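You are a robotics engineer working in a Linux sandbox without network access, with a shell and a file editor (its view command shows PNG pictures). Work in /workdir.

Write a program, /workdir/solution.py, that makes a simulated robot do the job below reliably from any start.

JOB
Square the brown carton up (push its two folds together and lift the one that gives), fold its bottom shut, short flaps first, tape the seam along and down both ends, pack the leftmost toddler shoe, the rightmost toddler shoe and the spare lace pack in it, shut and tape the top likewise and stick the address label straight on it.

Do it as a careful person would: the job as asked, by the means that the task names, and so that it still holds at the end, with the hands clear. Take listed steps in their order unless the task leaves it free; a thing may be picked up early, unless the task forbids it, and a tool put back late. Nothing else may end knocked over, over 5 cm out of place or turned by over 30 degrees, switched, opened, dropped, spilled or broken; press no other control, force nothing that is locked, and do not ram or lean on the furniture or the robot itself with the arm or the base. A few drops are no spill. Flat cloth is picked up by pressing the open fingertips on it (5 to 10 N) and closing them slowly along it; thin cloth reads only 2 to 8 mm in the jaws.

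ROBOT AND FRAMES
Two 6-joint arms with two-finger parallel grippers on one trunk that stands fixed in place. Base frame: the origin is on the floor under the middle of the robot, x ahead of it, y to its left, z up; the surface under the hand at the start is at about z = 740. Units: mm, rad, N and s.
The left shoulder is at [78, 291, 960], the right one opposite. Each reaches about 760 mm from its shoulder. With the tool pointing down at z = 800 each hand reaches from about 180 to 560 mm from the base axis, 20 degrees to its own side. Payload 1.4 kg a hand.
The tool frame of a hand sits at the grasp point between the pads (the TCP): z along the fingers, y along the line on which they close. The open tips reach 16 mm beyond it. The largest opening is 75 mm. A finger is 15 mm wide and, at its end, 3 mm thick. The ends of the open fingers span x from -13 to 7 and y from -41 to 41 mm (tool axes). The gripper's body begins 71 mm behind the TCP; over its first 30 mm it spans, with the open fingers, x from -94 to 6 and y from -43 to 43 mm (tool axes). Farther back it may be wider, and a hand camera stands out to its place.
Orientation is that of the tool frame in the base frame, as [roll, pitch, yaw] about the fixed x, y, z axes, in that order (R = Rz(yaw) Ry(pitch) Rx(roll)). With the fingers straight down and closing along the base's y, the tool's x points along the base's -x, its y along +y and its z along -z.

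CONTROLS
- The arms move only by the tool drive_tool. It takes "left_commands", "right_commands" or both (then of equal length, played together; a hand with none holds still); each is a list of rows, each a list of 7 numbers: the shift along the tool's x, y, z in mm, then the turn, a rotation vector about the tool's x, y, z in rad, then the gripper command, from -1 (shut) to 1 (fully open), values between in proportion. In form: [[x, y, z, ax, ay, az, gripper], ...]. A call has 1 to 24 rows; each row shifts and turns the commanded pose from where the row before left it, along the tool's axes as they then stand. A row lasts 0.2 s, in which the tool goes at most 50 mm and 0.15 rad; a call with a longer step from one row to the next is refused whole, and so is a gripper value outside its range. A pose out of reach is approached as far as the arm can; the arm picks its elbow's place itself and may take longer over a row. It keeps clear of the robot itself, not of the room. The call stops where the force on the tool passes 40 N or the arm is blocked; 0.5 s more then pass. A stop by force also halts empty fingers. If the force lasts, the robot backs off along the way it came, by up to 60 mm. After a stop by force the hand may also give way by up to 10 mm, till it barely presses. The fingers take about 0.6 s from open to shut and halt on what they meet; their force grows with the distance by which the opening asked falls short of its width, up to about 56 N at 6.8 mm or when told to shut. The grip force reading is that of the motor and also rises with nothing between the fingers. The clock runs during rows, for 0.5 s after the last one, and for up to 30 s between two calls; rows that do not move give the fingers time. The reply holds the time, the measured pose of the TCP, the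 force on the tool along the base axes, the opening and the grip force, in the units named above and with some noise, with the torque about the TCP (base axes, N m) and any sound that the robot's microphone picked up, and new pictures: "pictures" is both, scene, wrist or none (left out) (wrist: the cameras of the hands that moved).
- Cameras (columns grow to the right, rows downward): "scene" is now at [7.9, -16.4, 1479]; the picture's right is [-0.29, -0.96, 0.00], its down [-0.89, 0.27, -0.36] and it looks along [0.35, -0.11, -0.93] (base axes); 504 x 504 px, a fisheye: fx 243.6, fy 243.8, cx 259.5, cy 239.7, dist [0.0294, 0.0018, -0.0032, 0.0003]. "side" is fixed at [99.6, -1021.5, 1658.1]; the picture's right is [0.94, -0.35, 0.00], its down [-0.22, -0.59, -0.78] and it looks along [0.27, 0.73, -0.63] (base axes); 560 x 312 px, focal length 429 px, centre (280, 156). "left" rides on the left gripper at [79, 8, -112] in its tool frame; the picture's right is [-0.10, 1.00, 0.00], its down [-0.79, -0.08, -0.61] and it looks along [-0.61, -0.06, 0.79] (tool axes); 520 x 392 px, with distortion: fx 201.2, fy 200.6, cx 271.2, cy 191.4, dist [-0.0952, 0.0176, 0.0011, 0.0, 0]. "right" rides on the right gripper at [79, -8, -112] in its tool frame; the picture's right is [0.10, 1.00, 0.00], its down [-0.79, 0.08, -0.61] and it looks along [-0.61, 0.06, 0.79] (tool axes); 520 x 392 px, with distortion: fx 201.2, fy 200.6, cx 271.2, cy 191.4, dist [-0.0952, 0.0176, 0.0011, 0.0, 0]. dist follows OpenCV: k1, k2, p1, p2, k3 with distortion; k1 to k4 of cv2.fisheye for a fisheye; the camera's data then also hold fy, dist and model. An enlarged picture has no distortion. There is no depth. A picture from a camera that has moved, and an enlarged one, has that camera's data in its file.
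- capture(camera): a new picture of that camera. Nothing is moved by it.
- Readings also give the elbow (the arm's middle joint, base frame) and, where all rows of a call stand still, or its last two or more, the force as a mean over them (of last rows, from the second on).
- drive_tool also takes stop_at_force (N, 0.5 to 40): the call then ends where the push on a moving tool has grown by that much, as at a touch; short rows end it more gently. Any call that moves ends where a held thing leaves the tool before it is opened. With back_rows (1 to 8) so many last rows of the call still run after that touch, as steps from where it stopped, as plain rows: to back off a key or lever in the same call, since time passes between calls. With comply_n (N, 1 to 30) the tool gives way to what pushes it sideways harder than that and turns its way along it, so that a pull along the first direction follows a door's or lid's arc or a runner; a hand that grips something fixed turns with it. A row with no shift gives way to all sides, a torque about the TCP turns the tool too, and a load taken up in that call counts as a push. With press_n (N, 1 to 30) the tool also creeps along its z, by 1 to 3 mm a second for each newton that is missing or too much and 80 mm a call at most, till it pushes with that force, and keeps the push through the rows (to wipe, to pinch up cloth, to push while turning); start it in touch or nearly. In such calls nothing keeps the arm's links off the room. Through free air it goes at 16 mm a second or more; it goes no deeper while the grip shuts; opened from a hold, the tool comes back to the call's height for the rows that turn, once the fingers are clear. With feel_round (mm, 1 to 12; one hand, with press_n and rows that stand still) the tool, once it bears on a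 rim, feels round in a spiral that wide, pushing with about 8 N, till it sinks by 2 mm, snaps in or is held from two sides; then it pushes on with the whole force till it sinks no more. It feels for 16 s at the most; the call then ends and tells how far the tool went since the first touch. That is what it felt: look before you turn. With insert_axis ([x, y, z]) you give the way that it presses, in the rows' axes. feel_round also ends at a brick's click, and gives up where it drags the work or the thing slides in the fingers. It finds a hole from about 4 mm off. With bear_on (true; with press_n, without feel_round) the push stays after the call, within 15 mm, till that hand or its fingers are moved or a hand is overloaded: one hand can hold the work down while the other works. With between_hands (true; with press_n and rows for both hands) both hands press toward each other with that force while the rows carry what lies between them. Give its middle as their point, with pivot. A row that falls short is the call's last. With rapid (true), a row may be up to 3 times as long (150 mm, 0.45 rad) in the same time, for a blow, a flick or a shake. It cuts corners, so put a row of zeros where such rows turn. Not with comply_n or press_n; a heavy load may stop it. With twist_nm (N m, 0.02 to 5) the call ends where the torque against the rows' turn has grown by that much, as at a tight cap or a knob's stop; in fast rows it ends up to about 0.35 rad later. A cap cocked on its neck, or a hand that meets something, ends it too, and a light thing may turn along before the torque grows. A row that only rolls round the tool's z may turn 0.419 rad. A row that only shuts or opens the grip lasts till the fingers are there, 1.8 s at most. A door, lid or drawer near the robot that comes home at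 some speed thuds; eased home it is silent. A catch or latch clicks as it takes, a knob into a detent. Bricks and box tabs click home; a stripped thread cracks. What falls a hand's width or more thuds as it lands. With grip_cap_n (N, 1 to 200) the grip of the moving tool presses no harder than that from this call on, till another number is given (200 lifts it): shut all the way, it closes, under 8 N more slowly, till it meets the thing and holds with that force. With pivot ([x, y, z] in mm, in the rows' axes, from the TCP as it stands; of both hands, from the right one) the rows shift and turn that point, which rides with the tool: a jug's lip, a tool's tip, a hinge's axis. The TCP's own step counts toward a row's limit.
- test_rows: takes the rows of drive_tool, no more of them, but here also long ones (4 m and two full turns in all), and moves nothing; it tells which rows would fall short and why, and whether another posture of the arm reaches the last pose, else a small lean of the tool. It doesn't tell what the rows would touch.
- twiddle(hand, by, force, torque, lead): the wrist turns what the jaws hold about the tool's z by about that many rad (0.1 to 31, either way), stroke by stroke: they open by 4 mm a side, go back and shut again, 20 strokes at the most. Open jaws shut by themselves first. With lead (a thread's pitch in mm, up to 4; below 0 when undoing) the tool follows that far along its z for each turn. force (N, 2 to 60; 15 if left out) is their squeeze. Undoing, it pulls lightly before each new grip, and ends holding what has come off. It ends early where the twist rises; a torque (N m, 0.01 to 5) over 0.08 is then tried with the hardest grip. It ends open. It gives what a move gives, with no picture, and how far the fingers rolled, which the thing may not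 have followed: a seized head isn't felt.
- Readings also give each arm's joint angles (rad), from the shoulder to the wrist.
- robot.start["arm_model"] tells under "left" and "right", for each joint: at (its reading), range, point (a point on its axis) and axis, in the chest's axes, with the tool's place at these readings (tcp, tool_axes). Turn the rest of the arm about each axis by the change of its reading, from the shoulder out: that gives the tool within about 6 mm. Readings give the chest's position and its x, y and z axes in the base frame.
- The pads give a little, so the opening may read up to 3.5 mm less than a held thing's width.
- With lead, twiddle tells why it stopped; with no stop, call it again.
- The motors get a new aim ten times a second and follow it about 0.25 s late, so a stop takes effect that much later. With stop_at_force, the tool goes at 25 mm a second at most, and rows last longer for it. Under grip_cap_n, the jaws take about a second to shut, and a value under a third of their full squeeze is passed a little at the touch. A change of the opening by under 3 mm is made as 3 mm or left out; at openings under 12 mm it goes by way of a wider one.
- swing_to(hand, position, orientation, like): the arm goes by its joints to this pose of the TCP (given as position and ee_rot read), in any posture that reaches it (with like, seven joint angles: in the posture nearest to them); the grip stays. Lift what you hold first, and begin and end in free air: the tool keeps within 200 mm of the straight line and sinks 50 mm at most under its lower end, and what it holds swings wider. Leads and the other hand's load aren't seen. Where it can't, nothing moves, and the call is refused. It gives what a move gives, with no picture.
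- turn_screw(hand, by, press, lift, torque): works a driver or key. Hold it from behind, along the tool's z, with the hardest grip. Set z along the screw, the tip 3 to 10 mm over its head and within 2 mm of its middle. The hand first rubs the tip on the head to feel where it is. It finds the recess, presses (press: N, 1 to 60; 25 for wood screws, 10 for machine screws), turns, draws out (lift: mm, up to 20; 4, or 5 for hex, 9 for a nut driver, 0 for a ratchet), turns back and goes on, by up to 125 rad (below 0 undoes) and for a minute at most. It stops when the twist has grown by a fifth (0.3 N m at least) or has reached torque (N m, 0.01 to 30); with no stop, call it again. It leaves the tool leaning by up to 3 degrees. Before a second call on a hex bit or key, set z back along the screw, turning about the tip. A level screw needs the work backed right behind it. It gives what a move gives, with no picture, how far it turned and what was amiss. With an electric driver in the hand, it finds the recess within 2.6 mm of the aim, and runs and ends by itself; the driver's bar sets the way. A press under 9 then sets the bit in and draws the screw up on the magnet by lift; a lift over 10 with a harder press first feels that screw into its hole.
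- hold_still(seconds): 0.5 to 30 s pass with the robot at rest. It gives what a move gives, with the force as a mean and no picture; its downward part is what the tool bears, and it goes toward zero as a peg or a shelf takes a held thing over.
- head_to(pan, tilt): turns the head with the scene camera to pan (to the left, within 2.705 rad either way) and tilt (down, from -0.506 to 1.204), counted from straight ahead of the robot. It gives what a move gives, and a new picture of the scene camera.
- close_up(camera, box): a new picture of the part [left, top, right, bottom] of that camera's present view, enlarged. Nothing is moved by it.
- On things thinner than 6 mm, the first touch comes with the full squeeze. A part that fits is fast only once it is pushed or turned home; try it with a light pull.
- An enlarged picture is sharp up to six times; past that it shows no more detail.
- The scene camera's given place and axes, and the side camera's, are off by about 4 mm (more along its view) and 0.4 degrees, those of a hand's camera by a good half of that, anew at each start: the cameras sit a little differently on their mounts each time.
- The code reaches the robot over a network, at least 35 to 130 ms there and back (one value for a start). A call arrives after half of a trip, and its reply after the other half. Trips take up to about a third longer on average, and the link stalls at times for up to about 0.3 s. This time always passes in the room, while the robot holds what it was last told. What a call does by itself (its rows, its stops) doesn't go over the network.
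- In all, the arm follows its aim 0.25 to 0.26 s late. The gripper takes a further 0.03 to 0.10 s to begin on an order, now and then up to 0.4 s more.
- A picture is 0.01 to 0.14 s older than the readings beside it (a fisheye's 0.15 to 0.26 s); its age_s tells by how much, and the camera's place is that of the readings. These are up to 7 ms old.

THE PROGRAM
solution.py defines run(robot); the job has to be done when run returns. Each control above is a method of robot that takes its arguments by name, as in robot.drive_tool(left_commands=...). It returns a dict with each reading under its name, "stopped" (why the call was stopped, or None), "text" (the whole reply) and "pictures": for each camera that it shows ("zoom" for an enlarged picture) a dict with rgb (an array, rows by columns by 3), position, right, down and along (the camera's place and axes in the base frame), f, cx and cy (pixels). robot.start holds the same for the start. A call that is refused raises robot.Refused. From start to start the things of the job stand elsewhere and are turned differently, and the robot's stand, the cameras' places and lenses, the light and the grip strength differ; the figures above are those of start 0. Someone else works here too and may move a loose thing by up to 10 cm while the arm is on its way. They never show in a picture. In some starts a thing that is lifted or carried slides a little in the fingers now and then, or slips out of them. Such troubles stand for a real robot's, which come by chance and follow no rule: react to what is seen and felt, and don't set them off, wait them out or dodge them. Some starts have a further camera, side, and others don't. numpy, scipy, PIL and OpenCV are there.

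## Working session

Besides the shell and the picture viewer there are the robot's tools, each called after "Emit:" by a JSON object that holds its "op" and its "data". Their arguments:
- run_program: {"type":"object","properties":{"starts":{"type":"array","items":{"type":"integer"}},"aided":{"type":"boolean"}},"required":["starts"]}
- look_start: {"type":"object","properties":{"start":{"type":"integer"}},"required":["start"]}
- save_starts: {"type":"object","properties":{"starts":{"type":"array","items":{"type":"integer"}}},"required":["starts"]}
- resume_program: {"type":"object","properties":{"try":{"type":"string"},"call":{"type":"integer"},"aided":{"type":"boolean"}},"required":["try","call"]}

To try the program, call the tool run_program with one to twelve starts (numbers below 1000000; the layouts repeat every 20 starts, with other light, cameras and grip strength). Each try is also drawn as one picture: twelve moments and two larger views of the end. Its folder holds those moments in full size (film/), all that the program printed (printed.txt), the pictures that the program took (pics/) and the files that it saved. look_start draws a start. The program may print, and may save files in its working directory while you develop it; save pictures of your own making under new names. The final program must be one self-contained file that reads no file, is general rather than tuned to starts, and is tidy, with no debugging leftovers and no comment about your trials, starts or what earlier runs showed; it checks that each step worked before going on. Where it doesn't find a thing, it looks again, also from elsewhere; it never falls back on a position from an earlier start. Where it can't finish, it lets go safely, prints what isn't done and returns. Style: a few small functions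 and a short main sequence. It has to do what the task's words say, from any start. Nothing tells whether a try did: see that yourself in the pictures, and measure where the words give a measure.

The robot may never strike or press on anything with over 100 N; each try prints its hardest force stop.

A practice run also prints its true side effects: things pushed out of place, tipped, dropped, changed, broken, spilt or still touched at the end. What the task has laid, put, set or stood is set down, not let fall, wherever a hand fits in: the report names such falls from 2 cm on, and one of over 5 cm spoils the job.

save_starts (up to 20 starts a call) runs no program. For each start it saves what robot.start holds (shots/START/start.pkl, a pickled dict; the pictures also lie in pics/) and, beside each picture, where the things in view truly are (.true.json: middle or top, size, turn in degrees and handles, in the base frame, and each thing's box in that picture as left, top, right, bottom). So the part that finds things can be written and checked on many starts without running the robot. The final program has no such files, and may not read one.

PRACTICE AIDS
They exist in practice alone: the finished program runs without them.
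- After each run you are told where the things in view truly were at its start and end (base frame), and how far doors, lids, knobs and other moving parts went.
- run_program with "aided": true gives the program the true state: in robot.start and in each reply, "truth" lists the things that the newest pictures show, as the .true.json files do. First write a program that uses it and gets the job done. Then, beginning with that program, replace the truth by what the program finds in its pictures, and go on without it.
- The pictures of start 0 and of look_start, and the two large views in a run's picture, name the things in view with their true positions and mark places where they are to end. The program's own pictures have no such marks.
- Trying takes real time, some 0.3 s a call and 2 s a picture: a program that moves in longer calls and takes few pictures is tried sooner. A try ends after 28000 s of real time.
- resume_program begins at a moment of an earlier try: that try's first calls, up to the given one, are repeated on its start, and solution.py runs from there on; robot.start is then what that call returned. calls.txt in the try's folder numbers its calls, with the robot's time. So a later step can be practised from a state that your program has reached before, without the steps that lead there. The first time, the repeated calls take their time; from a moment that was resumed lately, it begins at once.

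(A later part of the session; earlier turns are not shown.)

View /workdir/v/a.png

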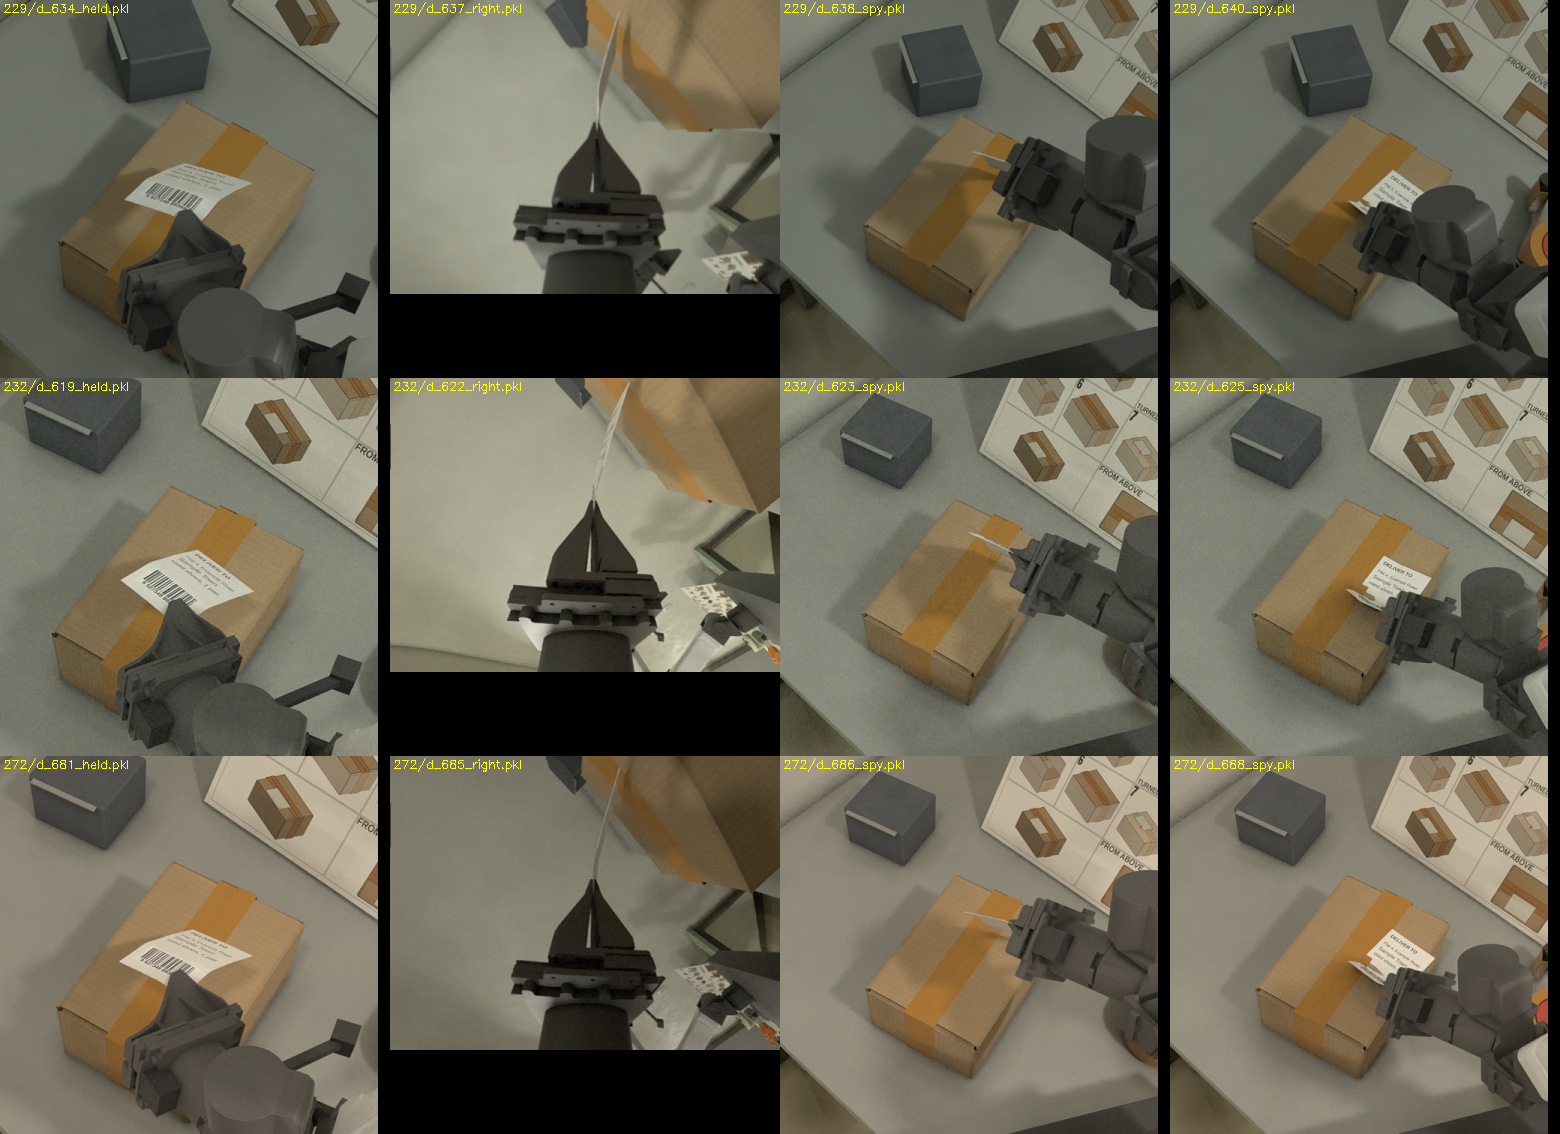

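```bash
cd /workdir && wc -l sol/*.py && cat sol/a_base.py
```

```text
  381 sol/a_base.py
  473 sol/b_see.py
  204 sol/c_flat.py
  316 sol/d_box.py
  216 sol/e_tape.py
   98 sol/f_pack.py
  114 sol/g_label.py
   69 sol/h_run.py
 1871 total
"""Set up, tape, pack, shut and label a carton with two arms. Units: mm, N, degrees (joints in rad)."""
import re
from collections import namedtuple
from contextlib import suppress

import cv2
import numpy as np
from scipy.ndimage import correlate
from scipy.optimize import least_squares, minimize
from scipy.spatial.transform import Rotation

TABLE = 740.0
X, Y, Z = np.eye(3)
NIL = np.zeros(3)
TIP = np.array([-3.0, 0.0, 13.0])    # middle of the shut fingertips, tool axes

# The tool's point `at` is to be at `point` and push with `push` there; jaw is the opening (None: as it is).
Goal = namedtuple("Goal", "point turn jaw push at", defaults=(None, NIL, TIP))


class Trouble(Exception):
    """A step did not work."""


# ---------------------------------------------------------------- geometry

def vec(*values):
    return np.array(values, float)


def unit(v):
    return v / np.linalg.norm(v)


def sin(deg):
    return np.sin(np.radians(deg))


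def cos(deg):
    return np.cos(np.radians(deg))


def heading(deg):
    return vec(cos(deg), sin(deg), 0)


def bearing(v):
    return np.degrees(np.arctan2(v[1], v[0]))


def wrap(deg, period=360):
    return (deg + period / 2) % period - period / 2


def spin(axis, deg):
    """Matrix of a turn about a unit axis."""
    k = np.array([[0, -axis[2], axis[1]], [axis[2], 0, -axis[0]], [-axis[1], axis[0], 0]])
    return np.eye(3) + sin(deg) * k + (1 - cos(deg)) * k @ k


def turn_between(one, other):
    return Rotation.from_matrix(one.T @ other).as_rotvec()


def tool(fingers, camera):
    """Tool axes from the way that the fingers point and the side that the camera is on."""
    z = unit(fingers)
    x = unit(camera - z * (camera @ z))
    return np.c_[x, np.cross(z, x), z]


def slant(toward, deg):
    """Straight down, swung by deg toward a level direction."""
    return toward * sin(deg) - Z * cos(deg)


class Frame:
    """An upright frame: its origin and the heading of its x axis."""

    def __init__(self, x, y, z, deg):
        self.origin, self.deg, self.turn = vec(x, y, z), deg, spin(Z, deg)

    def at(self, points):
        return self.origin + np.asarray(points) @ self.turn.T

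    def local(self, points):
        return (points - self.origin) @ self.turn

    def moved(self, *by):
        return Frame(*self.at(by), self.deg)

    def turned(self, deg):
        return Frame(*self.origin, self.deg + deg)

    def toward(self, other, part):
        return Frame(*self.origin + (other.origin - self.origin) * part, self.deg + (other.deg - self.deg) * part)

    def apart(self, other):
        """About how far the corners of a carton go from one frame to the other."""
        return np.hypot(*(other.origin - self.origin)[:2]) + 2.5 * abs(other.deg - self.deg)

    def goal(self, point, turn, jaw=None, push=NIL, at=TIP):
        return Goal(self.at(point), self.turn @ turn, jaw, self.turn @ push, at)


def grid(*axes):
    return np.stack(np.meshgrid(*axes, indexing="ij"), -1).reshape(-1, len(axes)).astype(float)


def patch(x0, x1, y0, y1, z=0):
    """Points all over a level rectangle."""
    return grid(np.linspace(x0, x1, 2 + int(x1 - x0) // 25), np.linspace(y0, y1, 2 + int(y1 - y0) // 25), [z])


# ---------------------------------------------------------------- arms

SIDE = {"left": 1, "right": -1}
SHOULDER = {"left": vec(60, 300, 960), "right": vec(60, -300, 960)}
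UPPER_ARM, FOREARM, FOREARM_BEND, WRIST = 264.0, np.hypot(245, 60), np.arctan2(60, 245), 74.0
WRIST_TO_TCP = vec(44, 0, 166.3)
HAND_CORNERS = np.r_[[vec(79, 0, -114)], grid([-90, 2], [-39, 39], [-86])]     # the camera and the gripper's body
GUARDED = np.r_[grid([-80, -2], [-47, 47], [-64]), grid([-29, 1], [-39, 39], [-37])]     # what the robot keeps off itself
PLATE_CORNER = vec(165, 430, 860)
WALLS = []        # frames of the walls that have been seen; the room lies to the right of their x axes
HANGING = np.diag([-1.0, 1.0, -1.0])
LOW = vec(-2.58, -1.53, 0.40, -1.53, 0.04, -2.05)
HIGH = vec(3.01, 2.05, 3.05, 1.53, 3.10, 2.05)
STIFFNESS = vec(80, 80, 80, 10, 10, 10)               # N m / rad
FRICTION = vec(5, 10, 9, 7, 7, 6) / 1000              # how far a moving joint trails its command
FLAWLESS = np.zeros(11)       # an arm's flaws: what its joint readings are off by, and the shift and tilt of its foot


def foot(hand, flaws):
    """Where an arm's first joint is, and how it is tilted."""
    return SHOULDER[hand] + flaws[6:9], spin(X, flaws[9]) @ spin(Y, flaws[10])


def forward(hand, q, flaws=FLAWLESS):
    """TCP, tool axes, and a point and the direction of each joint's axis."""
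    k, d, (base, tilt) = SIDE[hand], np.degrees(q) + flaws[:6], foot(hand, flaws)
    swivel = tilt @ spin(Z, -k * d[0])
    shoulder = base + swivel @ (20 * X)
    elbow = shoulder + swivel @ spin(Y, d[1]) @ (UPPER_ARM * Z)
    knuckle = elbow + swivel @ spin(Y, d[1] + d[2] - 90) @ vec(245, 0, 60)
    pitched = swivel @ spin(Y, d[1] + d[2] + d[3] - 180)
    wrist = knuckle - pitched @ (WRIST * Z)
    yawed = pitched @ spin(X, k * (d[4] - 90))
    turn = yawed @ spin(Z, k * d[5]) @ HANGING
    points = np.array([base, shoulder, elbow, knuckle, wrist, wrist])
    axes = np.array([-k * tilt[:, 2], swivel[:, 1], swivel[:, 1], swivel[:, 1], k * pitched[:, 0], k * yawed[:, 2]])
    return wrist + turn @ WRIST_TO_TCP, turn, points, axes


def inverse(hand, tcp, turn, flaws=FLAWLESS):
    """Joint angles for a pose, whatever their ranges; too far out, the elbow comes out straight."""
    base, tilt = foot(hand, flaws)
    k, wrist = SIDE[hand], (tcp - turn @ WRIST_TO_TCP - base) @ tilt
    swivel = bearing(wrist)
    m = spin(Z, -swivel) @ tilt.T @ turn @ HANGING
    pitch = np.arctan2(m[0, 2], m[2, 2])
    out, up = np.hypot(*wrist[:2]) - 20 + WRIST * np.sin(pitch), wrist[2] + WRIST * np.cos(pitch)
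    span = np.clip(np.hypot(out, up), 20, UPPER_ARM + FOREARM - 1e-3)
    lift = np.arctan2(out, up) - np.arccos((UPPER_ARM**2 + span**2 - FOREARM**2) / (2 * UPPER_ARM * span))
    elbow = np.pi + FOREARM_BEND - np.arccos((UPPER_ARM**2 + FOREARM**2 - span**2) / (2 * UPPER_ARM * FOREARM))
    return vec(-k * np.radians(swivel), lift, elbow, wrap(pitch - lift - elbow + np.pi, 2 * np.pi),
               np.pi / 2 - k * np.arcsin(np.clip(m[1, 2], -1, 1)), k * np.arctan2(m[1, 0], m[1, 1])) - np.radians(flaws[:6])


def arm_balls(tcp, turn, points, axes):
    """Middles and radii of balls round the elbow, the wrist, its motor and the hand."""
    motor = points[4] + np.cross(axes[3], points[3] - points[4]) * 0.95
    return np.r_[points[2:5], [motor], tcp + HAND_CORNERS @ turn.T], vec(80, 55, 52, 48, 33, 17, 17, 17, 17)


def outside(beyond):
    """How far points are from a block, by how far they are beyond its faces."""
    return np.linalg.norm(beyond.clip(0), axis=1) + beyond.max(1).clip(None, 0)


def overlaps(hand, q, flaws):
    """By how much an arm comes too near to the head's mast, the plate that it stands on, and the walls."""
    arm, (read, turn, joints, _) = forward(hand, q, flaws), forward(hand, q)
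    links = np.r_[np.linspace(*joints[2:4], 5), joints[4:5], np.linspace(*arm[2][2:4], 5), arm[2][4:5]]
    balls, radii = arm_balls(*arm)
    gaps = outside(abs(np.r_[balls, read + GUARDED @ turn.T]) - PLATE_CORNER) - np.r_[radii, [21] * len(GUARDED)]
    return vec(101 - np.hypot(links[:, 0] + 35, links[:, 1]).min(), -gaps.min(),
               *[(wall.local(balls)[:, 1] + radii).max() for wall in WALLS]).clip(0)


def posture(hand, goal, flaws=FLAWLESS):
    """Joint angles for a goal; near a limit the tool leans about its point as little as needed."""
    q, low, high = inverse(hand, goal.point - goal.turn @ goal.at, goal.turn, flaws), LOW + 0.06, HIGH - 0.06
    if (q > low).all() and (q < high).all() and not overlaps(hand, q, flaws).any():
        return q

    def miss(q):
        tcp, turn = forward(hand, q, flaws)[:2]
        return np.r_[tcp + turn @ goal.at - goal.point, 15 * turn_between(goal.turn, turn), overlaps(hand, q, flaws) / 3]
    fit = least_squares(miss, np.clip(q, low + 0.05, high - 0.05), bounds=(low, high), xtol=1e-5)
    if np.linalg.norm(fit.fun[:3]) > 8:
        raise Trouble(f"the {hand} hand can't reach {goal.point.round()}")
    return fit.x


def lean(hand, goal):
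    """By how many degrees the tool has to lean to get to a goal."""
    try:
        return np.degrees(np.linalg.norm(turn_between(goal.turn, forward(hand, posture(hand, goal))[1])))
    except Trouble:
        return 180


def jacobian(hand, q, at):
    """Metres that the tool's point `at` moves for each rad of each joint."""
    tcp, turn, points, axes = forward(hand, q)
    return np.cross(axes, tcp + turn @ at - points).T / 1000


class Arm:
    """What one soft arm has been told, and what it takes to make it land or push where it should."""

    def __init__(self, hand, reading):
        self.hand, self.flaws = hand, FLAWLESS
        self.read(reading)
        self.jaw = np.clip(self.opening, 0, 75)
        self.load = (NIL, 0.0)        # where a held thing's weight acts (tool axes), and how much
        self.source = None            # the goal at which it was taken
        self.restart()

    def read(self, reply):
        turn = Rotation.from_euler("xyz", reply[self.hand + "_ee_rot"]).as_matrix()
        self.angles = inverse(self.hand, vec(*reply[self.hand + "_position"]), turn)
        self.tcp, self.turn = forward(self.hand, self.angles, self.flaws)[:2]
        self.opening, self.joints = reply[self.hand + "_grip_width"], reply[self.hand + "_joint angles"]

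    def restart(self):
        self.goal = Goal(self.place(), self.turn)
        self.wish = self.told = self.angles
        self.rub, self.trim = np.zeros(6), NIL

    def place(self, at=TIP):
        return self.tcp + self.turn @ at

    def miss(self):
        return self.goal.point - self.place(self.goal.at)

    def aim(self, goal):
        """Joint command for a goal: its posture, plus what the push, the load and the friction take."""
        q = posture(self.hand, goal, self.flaws)
        torque = jacobian(self.hand, q, goal.at).T @ (goal.push + self.trim)
        torque += jacobian(self.hand, q, self.load[0]).T @ (Z * self.load[1])
        wish = q + torque / STIFFNESS
        self.rub = np.clip(self.rub + (wish - self.wish) / 0.006, -1, 1)
        self.goal, self.wish, self.jaw = goal, wish, self.jaw if goal.jaw is None else goal.jaw
        return np.clip(wish + self.rub * FRICTION, LOW + 0.01, HIGH - 0.01)

    def line_to(self, goal, count):
        """Goals on the straight way to a goal, turned as the joints would have it."""
        start, end = posture(self.hand, self.goal, self.flaws), posture(self.hand, goal, self.flaws)
        tcp, turn = forward(self.hand, start, self.flaws)[:2]
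        return [goal._replace(point=point, turn=forward(self.hand, q, self.flaws)[1]) for point, q in
                zip(np.linspace(tcp + turn @ goal.at, goal.point, count + 1), np.linspace(start, end, count + 1))][1:-1] + [goal]

    def rows_to(self, q, count):
        poses = [forward(self.hand, self.told + (q - self.told) * i / count)[:2] for i in range(count + 1)]
        return [[*(r0.T @ (p1 - p0)), *turn_between(r0, r1), self.jaw / 37.5 - 1]
                for (p0, r0), (p1, r1) in zip(poses, poses[1:])]

    def stiffness(self):
        """The force for each mm that the goal's point is held off it."""
        j = jacobian(self.hand, self.angles, self.goal.at)
        return np.linalg.inv(j / STIFFNESS @ j.T) / 1000

    def strain(self):
        """The force that the arm spends on top of the goal's push."""
        return self.trim + self.stiffness() @ self.miss()

    def learn(self, most):
        trim = 0.25 * self.trim + 0.75 * self.strain()
        self.trim = trim * min(1, most / (np.linalg.norm(trim) + 1e-9))


class Arms:
    def __init__(self, robot):
        self.robot = robot
        self.left, self.right = Arm("left", robot.start), Arm("right", robot.start)
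        self.heard, self.astray = "", set(SIDE)

    def __getitem__(self, hand):
        return getattr(self, hand)

    def call(self, name, **arguments):
        try:
            reply = getattr(self.robot, name)(**arguments)
        except self.robot.Refused as refusal:
            raise Trouble(f"{name} was refused: {refusal}")
        if "left_position" in reply:
            self.left.read(reply)
            self.right.read(reply)
        return reply

    def drive(self, rows, **options):
        """A row that falls short ends its call; if it is by little, the other rows are sent again."""
        self.heard, done, short = "", 0, 0
        while done < len(next(iter(rows.values()))):
            commands = {f"{hand}_commands": np.array(r[done:done + 24]).tolist() for hand, r in rows.items()}
            reply = self.call("drive_tool", pictures="none", **commands, **options)
            self.heard += reply["text"].partition("heard:")[2]
            last = re.search(r"\(row (\d+):.*?short by ([\d.]+) mm", reply["text"])
            done, short = (done + int(last[1]), short + 3 + float(last[2])) if last else (done + 24, short)
            if reply["stopped"] or last:
                self.astray |= rows.keys()
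            if reply["stopped"] or short > 32:
                for hand in rows:
                    self[hand].restart()
                raise Trouble(reply["stopped"] or "an arm fell short")

    def regain(self, hands):
        """Rows count from the last command, so where that isn't known exactly it is given anew."""
        for hand in sorted(self.astray.intersection(hands)):
            tcp, turn = forward(hand, self[hand].told)[:2]
            with suppress(Trouble):
                self.call("swing_to", hand=hand, position=tcp.tolist(), like=list(self[hand].joints),
                          orientation=Rotation.from_matrix(turn).as_euler("xyz").tolist())
                self.astray.remove(hand)

    def move(self, *steps, speed=30, wait=0, trim=0):
        """Go through steps, each {hand: Goal}, at speed mm a row. With trim, what was missed at the end
        is made up for in the following moves, by so many newtons at most."""
        hands = [hand for hand in SIDE if any(hand in step for step in steps)]
        rows = {hand: [] for hand in hands}
        for hand in hands if not trim else ():
            self[hand].trim = NIL
        for step in steps:
            aims = {h: self[h].aim(step[h]) if h in step else self[h].told for h in hands}
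            count = 1
            while True:
                part = np.array([self[h].rows_to(aims[h], count) for h in hands])
                over = max(np.linalg.norm(part[..., :3], axis=2).max() / speed,
                           np.linalg.norm(part[..., 3:6], axis=2).max() / min(0.145, 0.03 + speed / 250))
                if over <= 1:
                    break
                count = max(count + 1, int(count * over))
            for hand, more in zip(hands, part):
                rows[hand] += more.tolist()
                self[hand].told = aims[hand]
        for hand in hands:
            rows[hand] += [[0] * 6 + rows[hand][-1][6:]] * wait
        self.drive(rows)
        for hand in hands if trim else ():
            self[hand].learn(trim)

    def travel(self, step, speed=45):
        """Go a long way in free air."""
        lines = {hand: self[hand].line_to(goal, 7) for hand, goal in step.items()}
        self.move(*[dict(zip(lines, goals)) for goals in zip(*lines.values())], speed=speed)
        self.regain(step)

    def settle(self, step, speed=20, within=2.5):
        """Go to a step in free air and correct the landing."""
        for hand in step:
            self[hand].trim = NIL
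        for _ in range(3):
            self.move(step, speed=speed, trim=4)
            miss = max(np.linalg.norm(self[hand].miss()) for hand in step)
            if miss < within:
                break
        log("settle", *[self[hand].miss().round() for hand in step if miss > 8])
        if miss > 22:
            raise Trouble("something is in the way of a hand")

    def shift(self, speed=20, **by):
        """Shift hands from their last goals, and stop pushing."""
        self.move({h: self[h].goal._replace(point=self[h].goal.point + d, push=NIL) for h, d in by.items()},
                  speed=speed)

    def grip(self, hand, jaw, most=200):
        """Open or shut the jaws where the hand is, and tell the opening."""
        self[hand].jaw = jaw
        self.drive({hand: [[0] * 6 + [jaw / 37.5 - 1]] * 3}, grip_cap_n=most)
        return self[hand].opening
```

```bash
cd /workdir && cat sol/c_flat.py
```

```text
# ---------------------------------------------------------------- the flat carton

UPRIGHT = tool(-Z, -Y)
FLAT_AREA = patch(-FOLD, FOLD, -136, 136)
FOLD_HANDS = patch(-FOLD - 92, -FOLD, 0, 80), patch(FOLD, FOLD + 34, -15, 40)      # the room that they need
VIEWS = {       # places of a hand's camera, and the side of the hand that it is on
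    "left": [(240, 50, 1000, -120), (330, 150, 1000, 150), (420, 150, 1000, 90), (420, -50, 1000, 30),
             (240, -150, 1060, 0), (330, 150, 1000, 30), (240, -50, 1000, 120)],
    "right": [(500, -250, 1000, 60), (240, -350, 1060, 30), (240, -350, 1000, 120), (240, -50, 1000, 150),
              (240, -50, 1060, -30), (240, -350, 1060, -60), (420, -350, 1000, -90)]}


def at_rest(hand, swing=0, reach=0):
    out = heading(swing)
    return Goal(SHOULDER[hand] + np.clip(reach, 175 + abs(swing), 470) * out + (20 if reach else 70) * Z, tool(slant(out, 10), -out))


REST = {"left": at_rest("left"), "right": at_rest("right", -65)}


def rest_hands(arms, hands=SIDE):
    """Hands up, and out of the head's view."""
    for _ in range(4):
        rest = {hand: REST[hand] for hand in hands if np.linalg.norm(arms[hand].place() - REST[hand].point) > 30}
        low = {hand: Z * (930 - arms[hand].place()[2]) for hand in rest if arms[hand].place()[2] < 920}
        if not rest:
            return arms.regain(hands)
        with suppress(Trouble):
            if low:
                arms.shift(30, **low)
            arms.travel(rest)
    raise Trouble("the hands don't come clear")


def look_for(arms, eyes, kind, count=1):
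    """Things of a kind: seen by the head, or else by a hand's camera from several sides."""
    hand, known = "right" if kind is GUN else "left", eyes.places.get(kind.name)
    middle, within = (vec(280, -480, TABLE), 380) if kind is GUN else (vec(450, -20, TABLE), 500)
    views = [at_rest(hand, swing) for swing in ((-65, -30, 0, -90) if kind is GUN else (-30, 30, 0))]
    if known and eyes.box:
        middle, within, way = known[0].origin, 80 + 70 * count + 40 * eyes.failures, known[0].origin - SHOULDER[hand]
        views.insert(0, at_rest(hand, bearing(way), np.hypot(*way[:2]) - 70))
    found = [] if eyes.box else eyes.find(kind, middle, within, count)
    for view in views:
        if len(found) == count:
            break
        arms.travel({hand: view._replace(jaw=75)})
        found = eyes.find(kind, middle, within, count, eyes.peek(hand, view.point))
        if len(found) < count or not eyes.box:
            found = max(eyes.find(kind, middle, within, count), found, key=len)
    if len(found) < count:
        raise Trouble(f"the {kind.name} can't be found")
    rightmost = (known or sorted(found, key=lambda thing: -thing.origin[1]))[-1]
    eyes.places[kind.name] = sorted(found, key=lambda thing: -np.linalg.norm(thing.origin - rightmost.origin))
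    return eyes.places[kind.name][0]


def look_round(arms, eyes):
    rest_hands(arms)
    for kind, count in ((FLAT, 1), (SHOE, 2), (PACK, 1), (LABEL, 1), (GUN, 1)):
        look_for(arms, eyes, kind, count)
    eyes.survey()


def calibrate(arms, eyes, hand):
    """Learn where a hand truly is by its readings, from its views of the flat carton."""
    rest_hands(arms)
    arm, flat, views = arms[hand], look_for(arms, eyes, FLAT), []
    for *eye, side in VIEWS[hand]:
        turn = tool(vec(360, -170, TABLE) - eye, heading(side)) @ spin(Y, 22)
        arms.move({hand: Goal(vec(*eye), turn, 75, NIL, HAND_CORNERS[0])}, speed=45, wait=2)
        views.append((eyes.peek(hand, flat.origin), arm.angles))
    arms.move({hand: REST[hand]}, speed=45)
    flaws, error, fitting = arm_flaws(hand, flat, views)
    print("  ", hand, *flaws.round(1), "%.2f" % fitting)
    if fitting < 0.5 or flat.apart(look_for(arms, eyes, FLAT)) > 8:
        raise Trouble(f"the views of the {hand} hand don't agree")
    arm.flaws, eyes.errors[hand] = flaws, error


def footing(eyes, flat):
    """How far from the table's edge a fingertip is that stands beside the left fold."""
    return eyes.support(flat.at(vec(-FOLD - 15, 0, 0)))


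def squaring_spot(eyes, flat):
    """Where the flat carton, about square to the robot, and the hands at its folds have room."""
    def cost(spot):
        rooms = (*[eyes.room(spot.at(area)) for area in (FLAT_AREA, *FOLD_HANDS)], spot.at(FLAT_AREA)[:, 0].min() - 166,
                 footing(eyes, spot) - 30, min(eyes.room(flat.toward(spot, part).at(FLAT_AREA)) for part in np.linspace(0.15, 1, 7)))
        return flat.apart(spot) + 10 * abs(spot.deg + 90) + sum(max(0, 20 - room)**2 for room in rooms) / 2
    return min((Frame(x, y, TABLE, deg) for x, y, deg in grid(range(316, 401, 8), range(-330, -60, 8), [-90, -95, -100])), key=cost)


def slide_flat(arms, eyes, flat, end):
    """Press a fingertip of each hand on the flat carton, far apart, and take it along."""
    places = patch(-FOLD + 25, FOLD - 25, -110, 110, 10)
    places = places[np.minimum(flat.at(places), end.at(places))[:, 0] > 280]
    across = flat.toward(end, 0.5).at(places)[:, 1]
    room = vec(*[min(55, eyes.room(np.array([flat.at(place), end.at(place)]) + 50 * X)) for place in places])

    def tips(part, up, press=0, drag=0):
        step = {}
        for hand, k in SIDE.items():
            point = places[np.argmax(k * across + 2 * room)] + up * Z
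            way = flat.toward(end, part + 0.1).at(point) - flat.toward(end, part - 0.1).at(point)
            push = drag * way / (np.linalg.norm(way) + 1) - Z * press
            step[hand] = Goal(flat.toward(end, part).at(point), tool(slant(X, 4), -X), 0, push)
        return step
    arms.travel(tips(0, 90))
    arms.settle(tips(0, 15))
    arms.move(tips(0, 0), tips(0, 0, 5), speed=6, wait=1)
    arms.move(*[tips(part, 0, 5, 3.5) for part in np.linspace(0.2, 1, 5)], speed=10, wait=2)
    arms.move(tips(1, 0), tips(1, 30), speed=10)


def lay_out(arms, eyes):
    """Bring the flat carton to where there is room to square it up."""
    spot = None
    for _ in range(7):
        rest_hands(arms)
        flat = look_for(arms, eyes, FLAT)
        spot = spot or squaring_spot(eyes, flat)
        if flat.apart(spot) < 20 and flat.at(FLAT_AREA)[:, 0].min() > 170 and footing(eyes, flat) > 25:
            return flat
        slide_flat(arms, eyes, flat, flat.toward(spot, 1 / np.ceil(flat.apart(spot) / 130)))
    raise Trouble("the flat carton doesn't come free")


def fold_stop(flat, point, lean, push=NIL):
    """The left fingertip as a stop at the left fold."""
    return flat.goal(point, tool(slant(X, lean), -Y), 0, push, 16 * Z)


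def clamp_folds(arms, flat):
    """Set a fingertip on the table beside each fold, and push the carton against the left one."""
    def tips(up, press, gap=25, push=0):
        return {"left": fold_stop(flat, vec(-FOLD - 15, 0, up), 37, push * X - press * Z),
                "right": flat.goal(vec(FOLD - 2 + gap, 0, up + 16), UPRIGHT, 0, -push * X - press * Z * 0.7, NIL)}
    arms.travel(tips(100, 0))
    arms.settle(tips(15, 0))
    arms.move(tips(0, 0), tips(0, 3.5), speed=5, wait=1)
    arms.move(tips(0, 3.5, -29), tips(0, 3.5, -23, 9), speed=5, wait=2)
    if abs(span(arms) - 2 * FOLD + 3) > 20:
        raise Trouble("the fingertips aren't at the folds")
    return flat.moved(-23, 0, 0)


def span(arms):
    return np.linalg.norm(arms.left.place(16 * Z) - arms.right.place(16 * Z))


def open_up(arms, eyes):
    """Push the folds together, lift the right one over its dead point and bend the creases well past square."""
    flat = clamp_folds(arms, lay_out(arms, eyes))
    stop, start, width = flat.local(arms.left.place(16 * Z)), flat.local(arms.right.tcp), span(arms)
    last = np.interp(flat.origin[1], [-338, -258, -150, -70], [-10, 70, 70, 150])      # how far the left fold is slid along
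    aside = max(last, 70)

    def corner(deg, slid):
        return start + vec(170 * (cos(deg) - 1) + slid - 5, 0, 170 * sin(deg) - 2)

    def hold(deg, slid, push):
        return fold_stop(flat, stop + (vec(slid, 0, 14) if slid else 0), np.clip(deg - 60, tilt, 52), push * X - Z * (0 if slid else 2))

    def lift(deg, slid, push, jaw=0):
        below = 14 + 0.3 * np.clip(deg - 25, 0, 30)
        point = corner(deg, slid) + vec(1 + 0.28 * below + jaw / 2, 0, 16 - below)
        return {"left": hold(deg, slid, push),
                "right": flat.goal(point, UPRIGHT, jaw, -push * unit(corner(deg, 0) - stop - 13 * Z), NIL)}

    def fork(deg, push, slid=aside, out=0, drag=0):
        turn = tool(slant(X, deg / 2 - 90), -Y)
        depth = 25 * cos(deg / 2) / sin(deg / 2) - 16 - out
        return {"right": flat.goal(corner(deg, slid) + turn[:, 2] * depth, turn, 50, turn[:, 2] * push - X * drag, NIL)}
    for most, tilt in ((16.5, 39), (18, 47), (20, 51), (22, 49)):       # well tilted, the left tip bears between the plies
        arms.move(lift(8, 0, 12), lift(8, 0, most), speed=6, wait=7)
        arms.move(lift(15, 0, 12), lift(25, 0, 8), lift(40, 0, 5), speed=6)
        print("   span", most, span(arms) - width)
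        if span(arms) < width - 10:
            break
    if not 10 < width - span(arms) < 42:
        arms.move(lift(0, 0, 5), speed=6)
        raise Trouble("the carton doesn't open")
    arms.move(*[lift(deg, 0, push) for deg, push in ((60, 3), (80, 2))], speed=8)
    arms.move(lift(80, 1, 1), lift(80, aside, 1), lift(90, aside, 1, 25), lift(100, aside, 1, 50), speed=10, wait=1)
    leaning = tool(slant(X, -40), -Y)
    arms.move({"right": flat.goal(corner(100, aside) + vec(6, 0, 6), leaning, 50, NIL, vec(0, 25, 16))}, speed=8, wait=1)
    arms.move(*[{**fork(deg, 2), "left": hold(deg, aside, 2)} for deg in (100, 113)], speed=8, wait=1)
    arms.shift(12, left=flat.turn @ vec(-130, 0, 200))
    eyes.box = flat.moved(last - 85, 0, ON_SIDE - TABLE)
    arms.move(fork(125, 3), fork(135, 3), fork(143, 3), speed=8, wait=10)
    arms.move(fork(136, 2, last, drag=min(2, (aside - last) / 10)), speed=8, wait=2)
    arms.move(*[fork(deg, 0, last, out) for deg, out in ((130, 0), (115, 0), (100, 5), (90, 15), (90, 60))], speed=8)
    rest_hands(arms)


def square_up(arms, eyes):
    if not eyes.box:
        open_up(arms, eyes)
    if abs(eyes.carton(OPEN).shear) > 20:
        raise Trouble("the carton doesn't stay square")
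```

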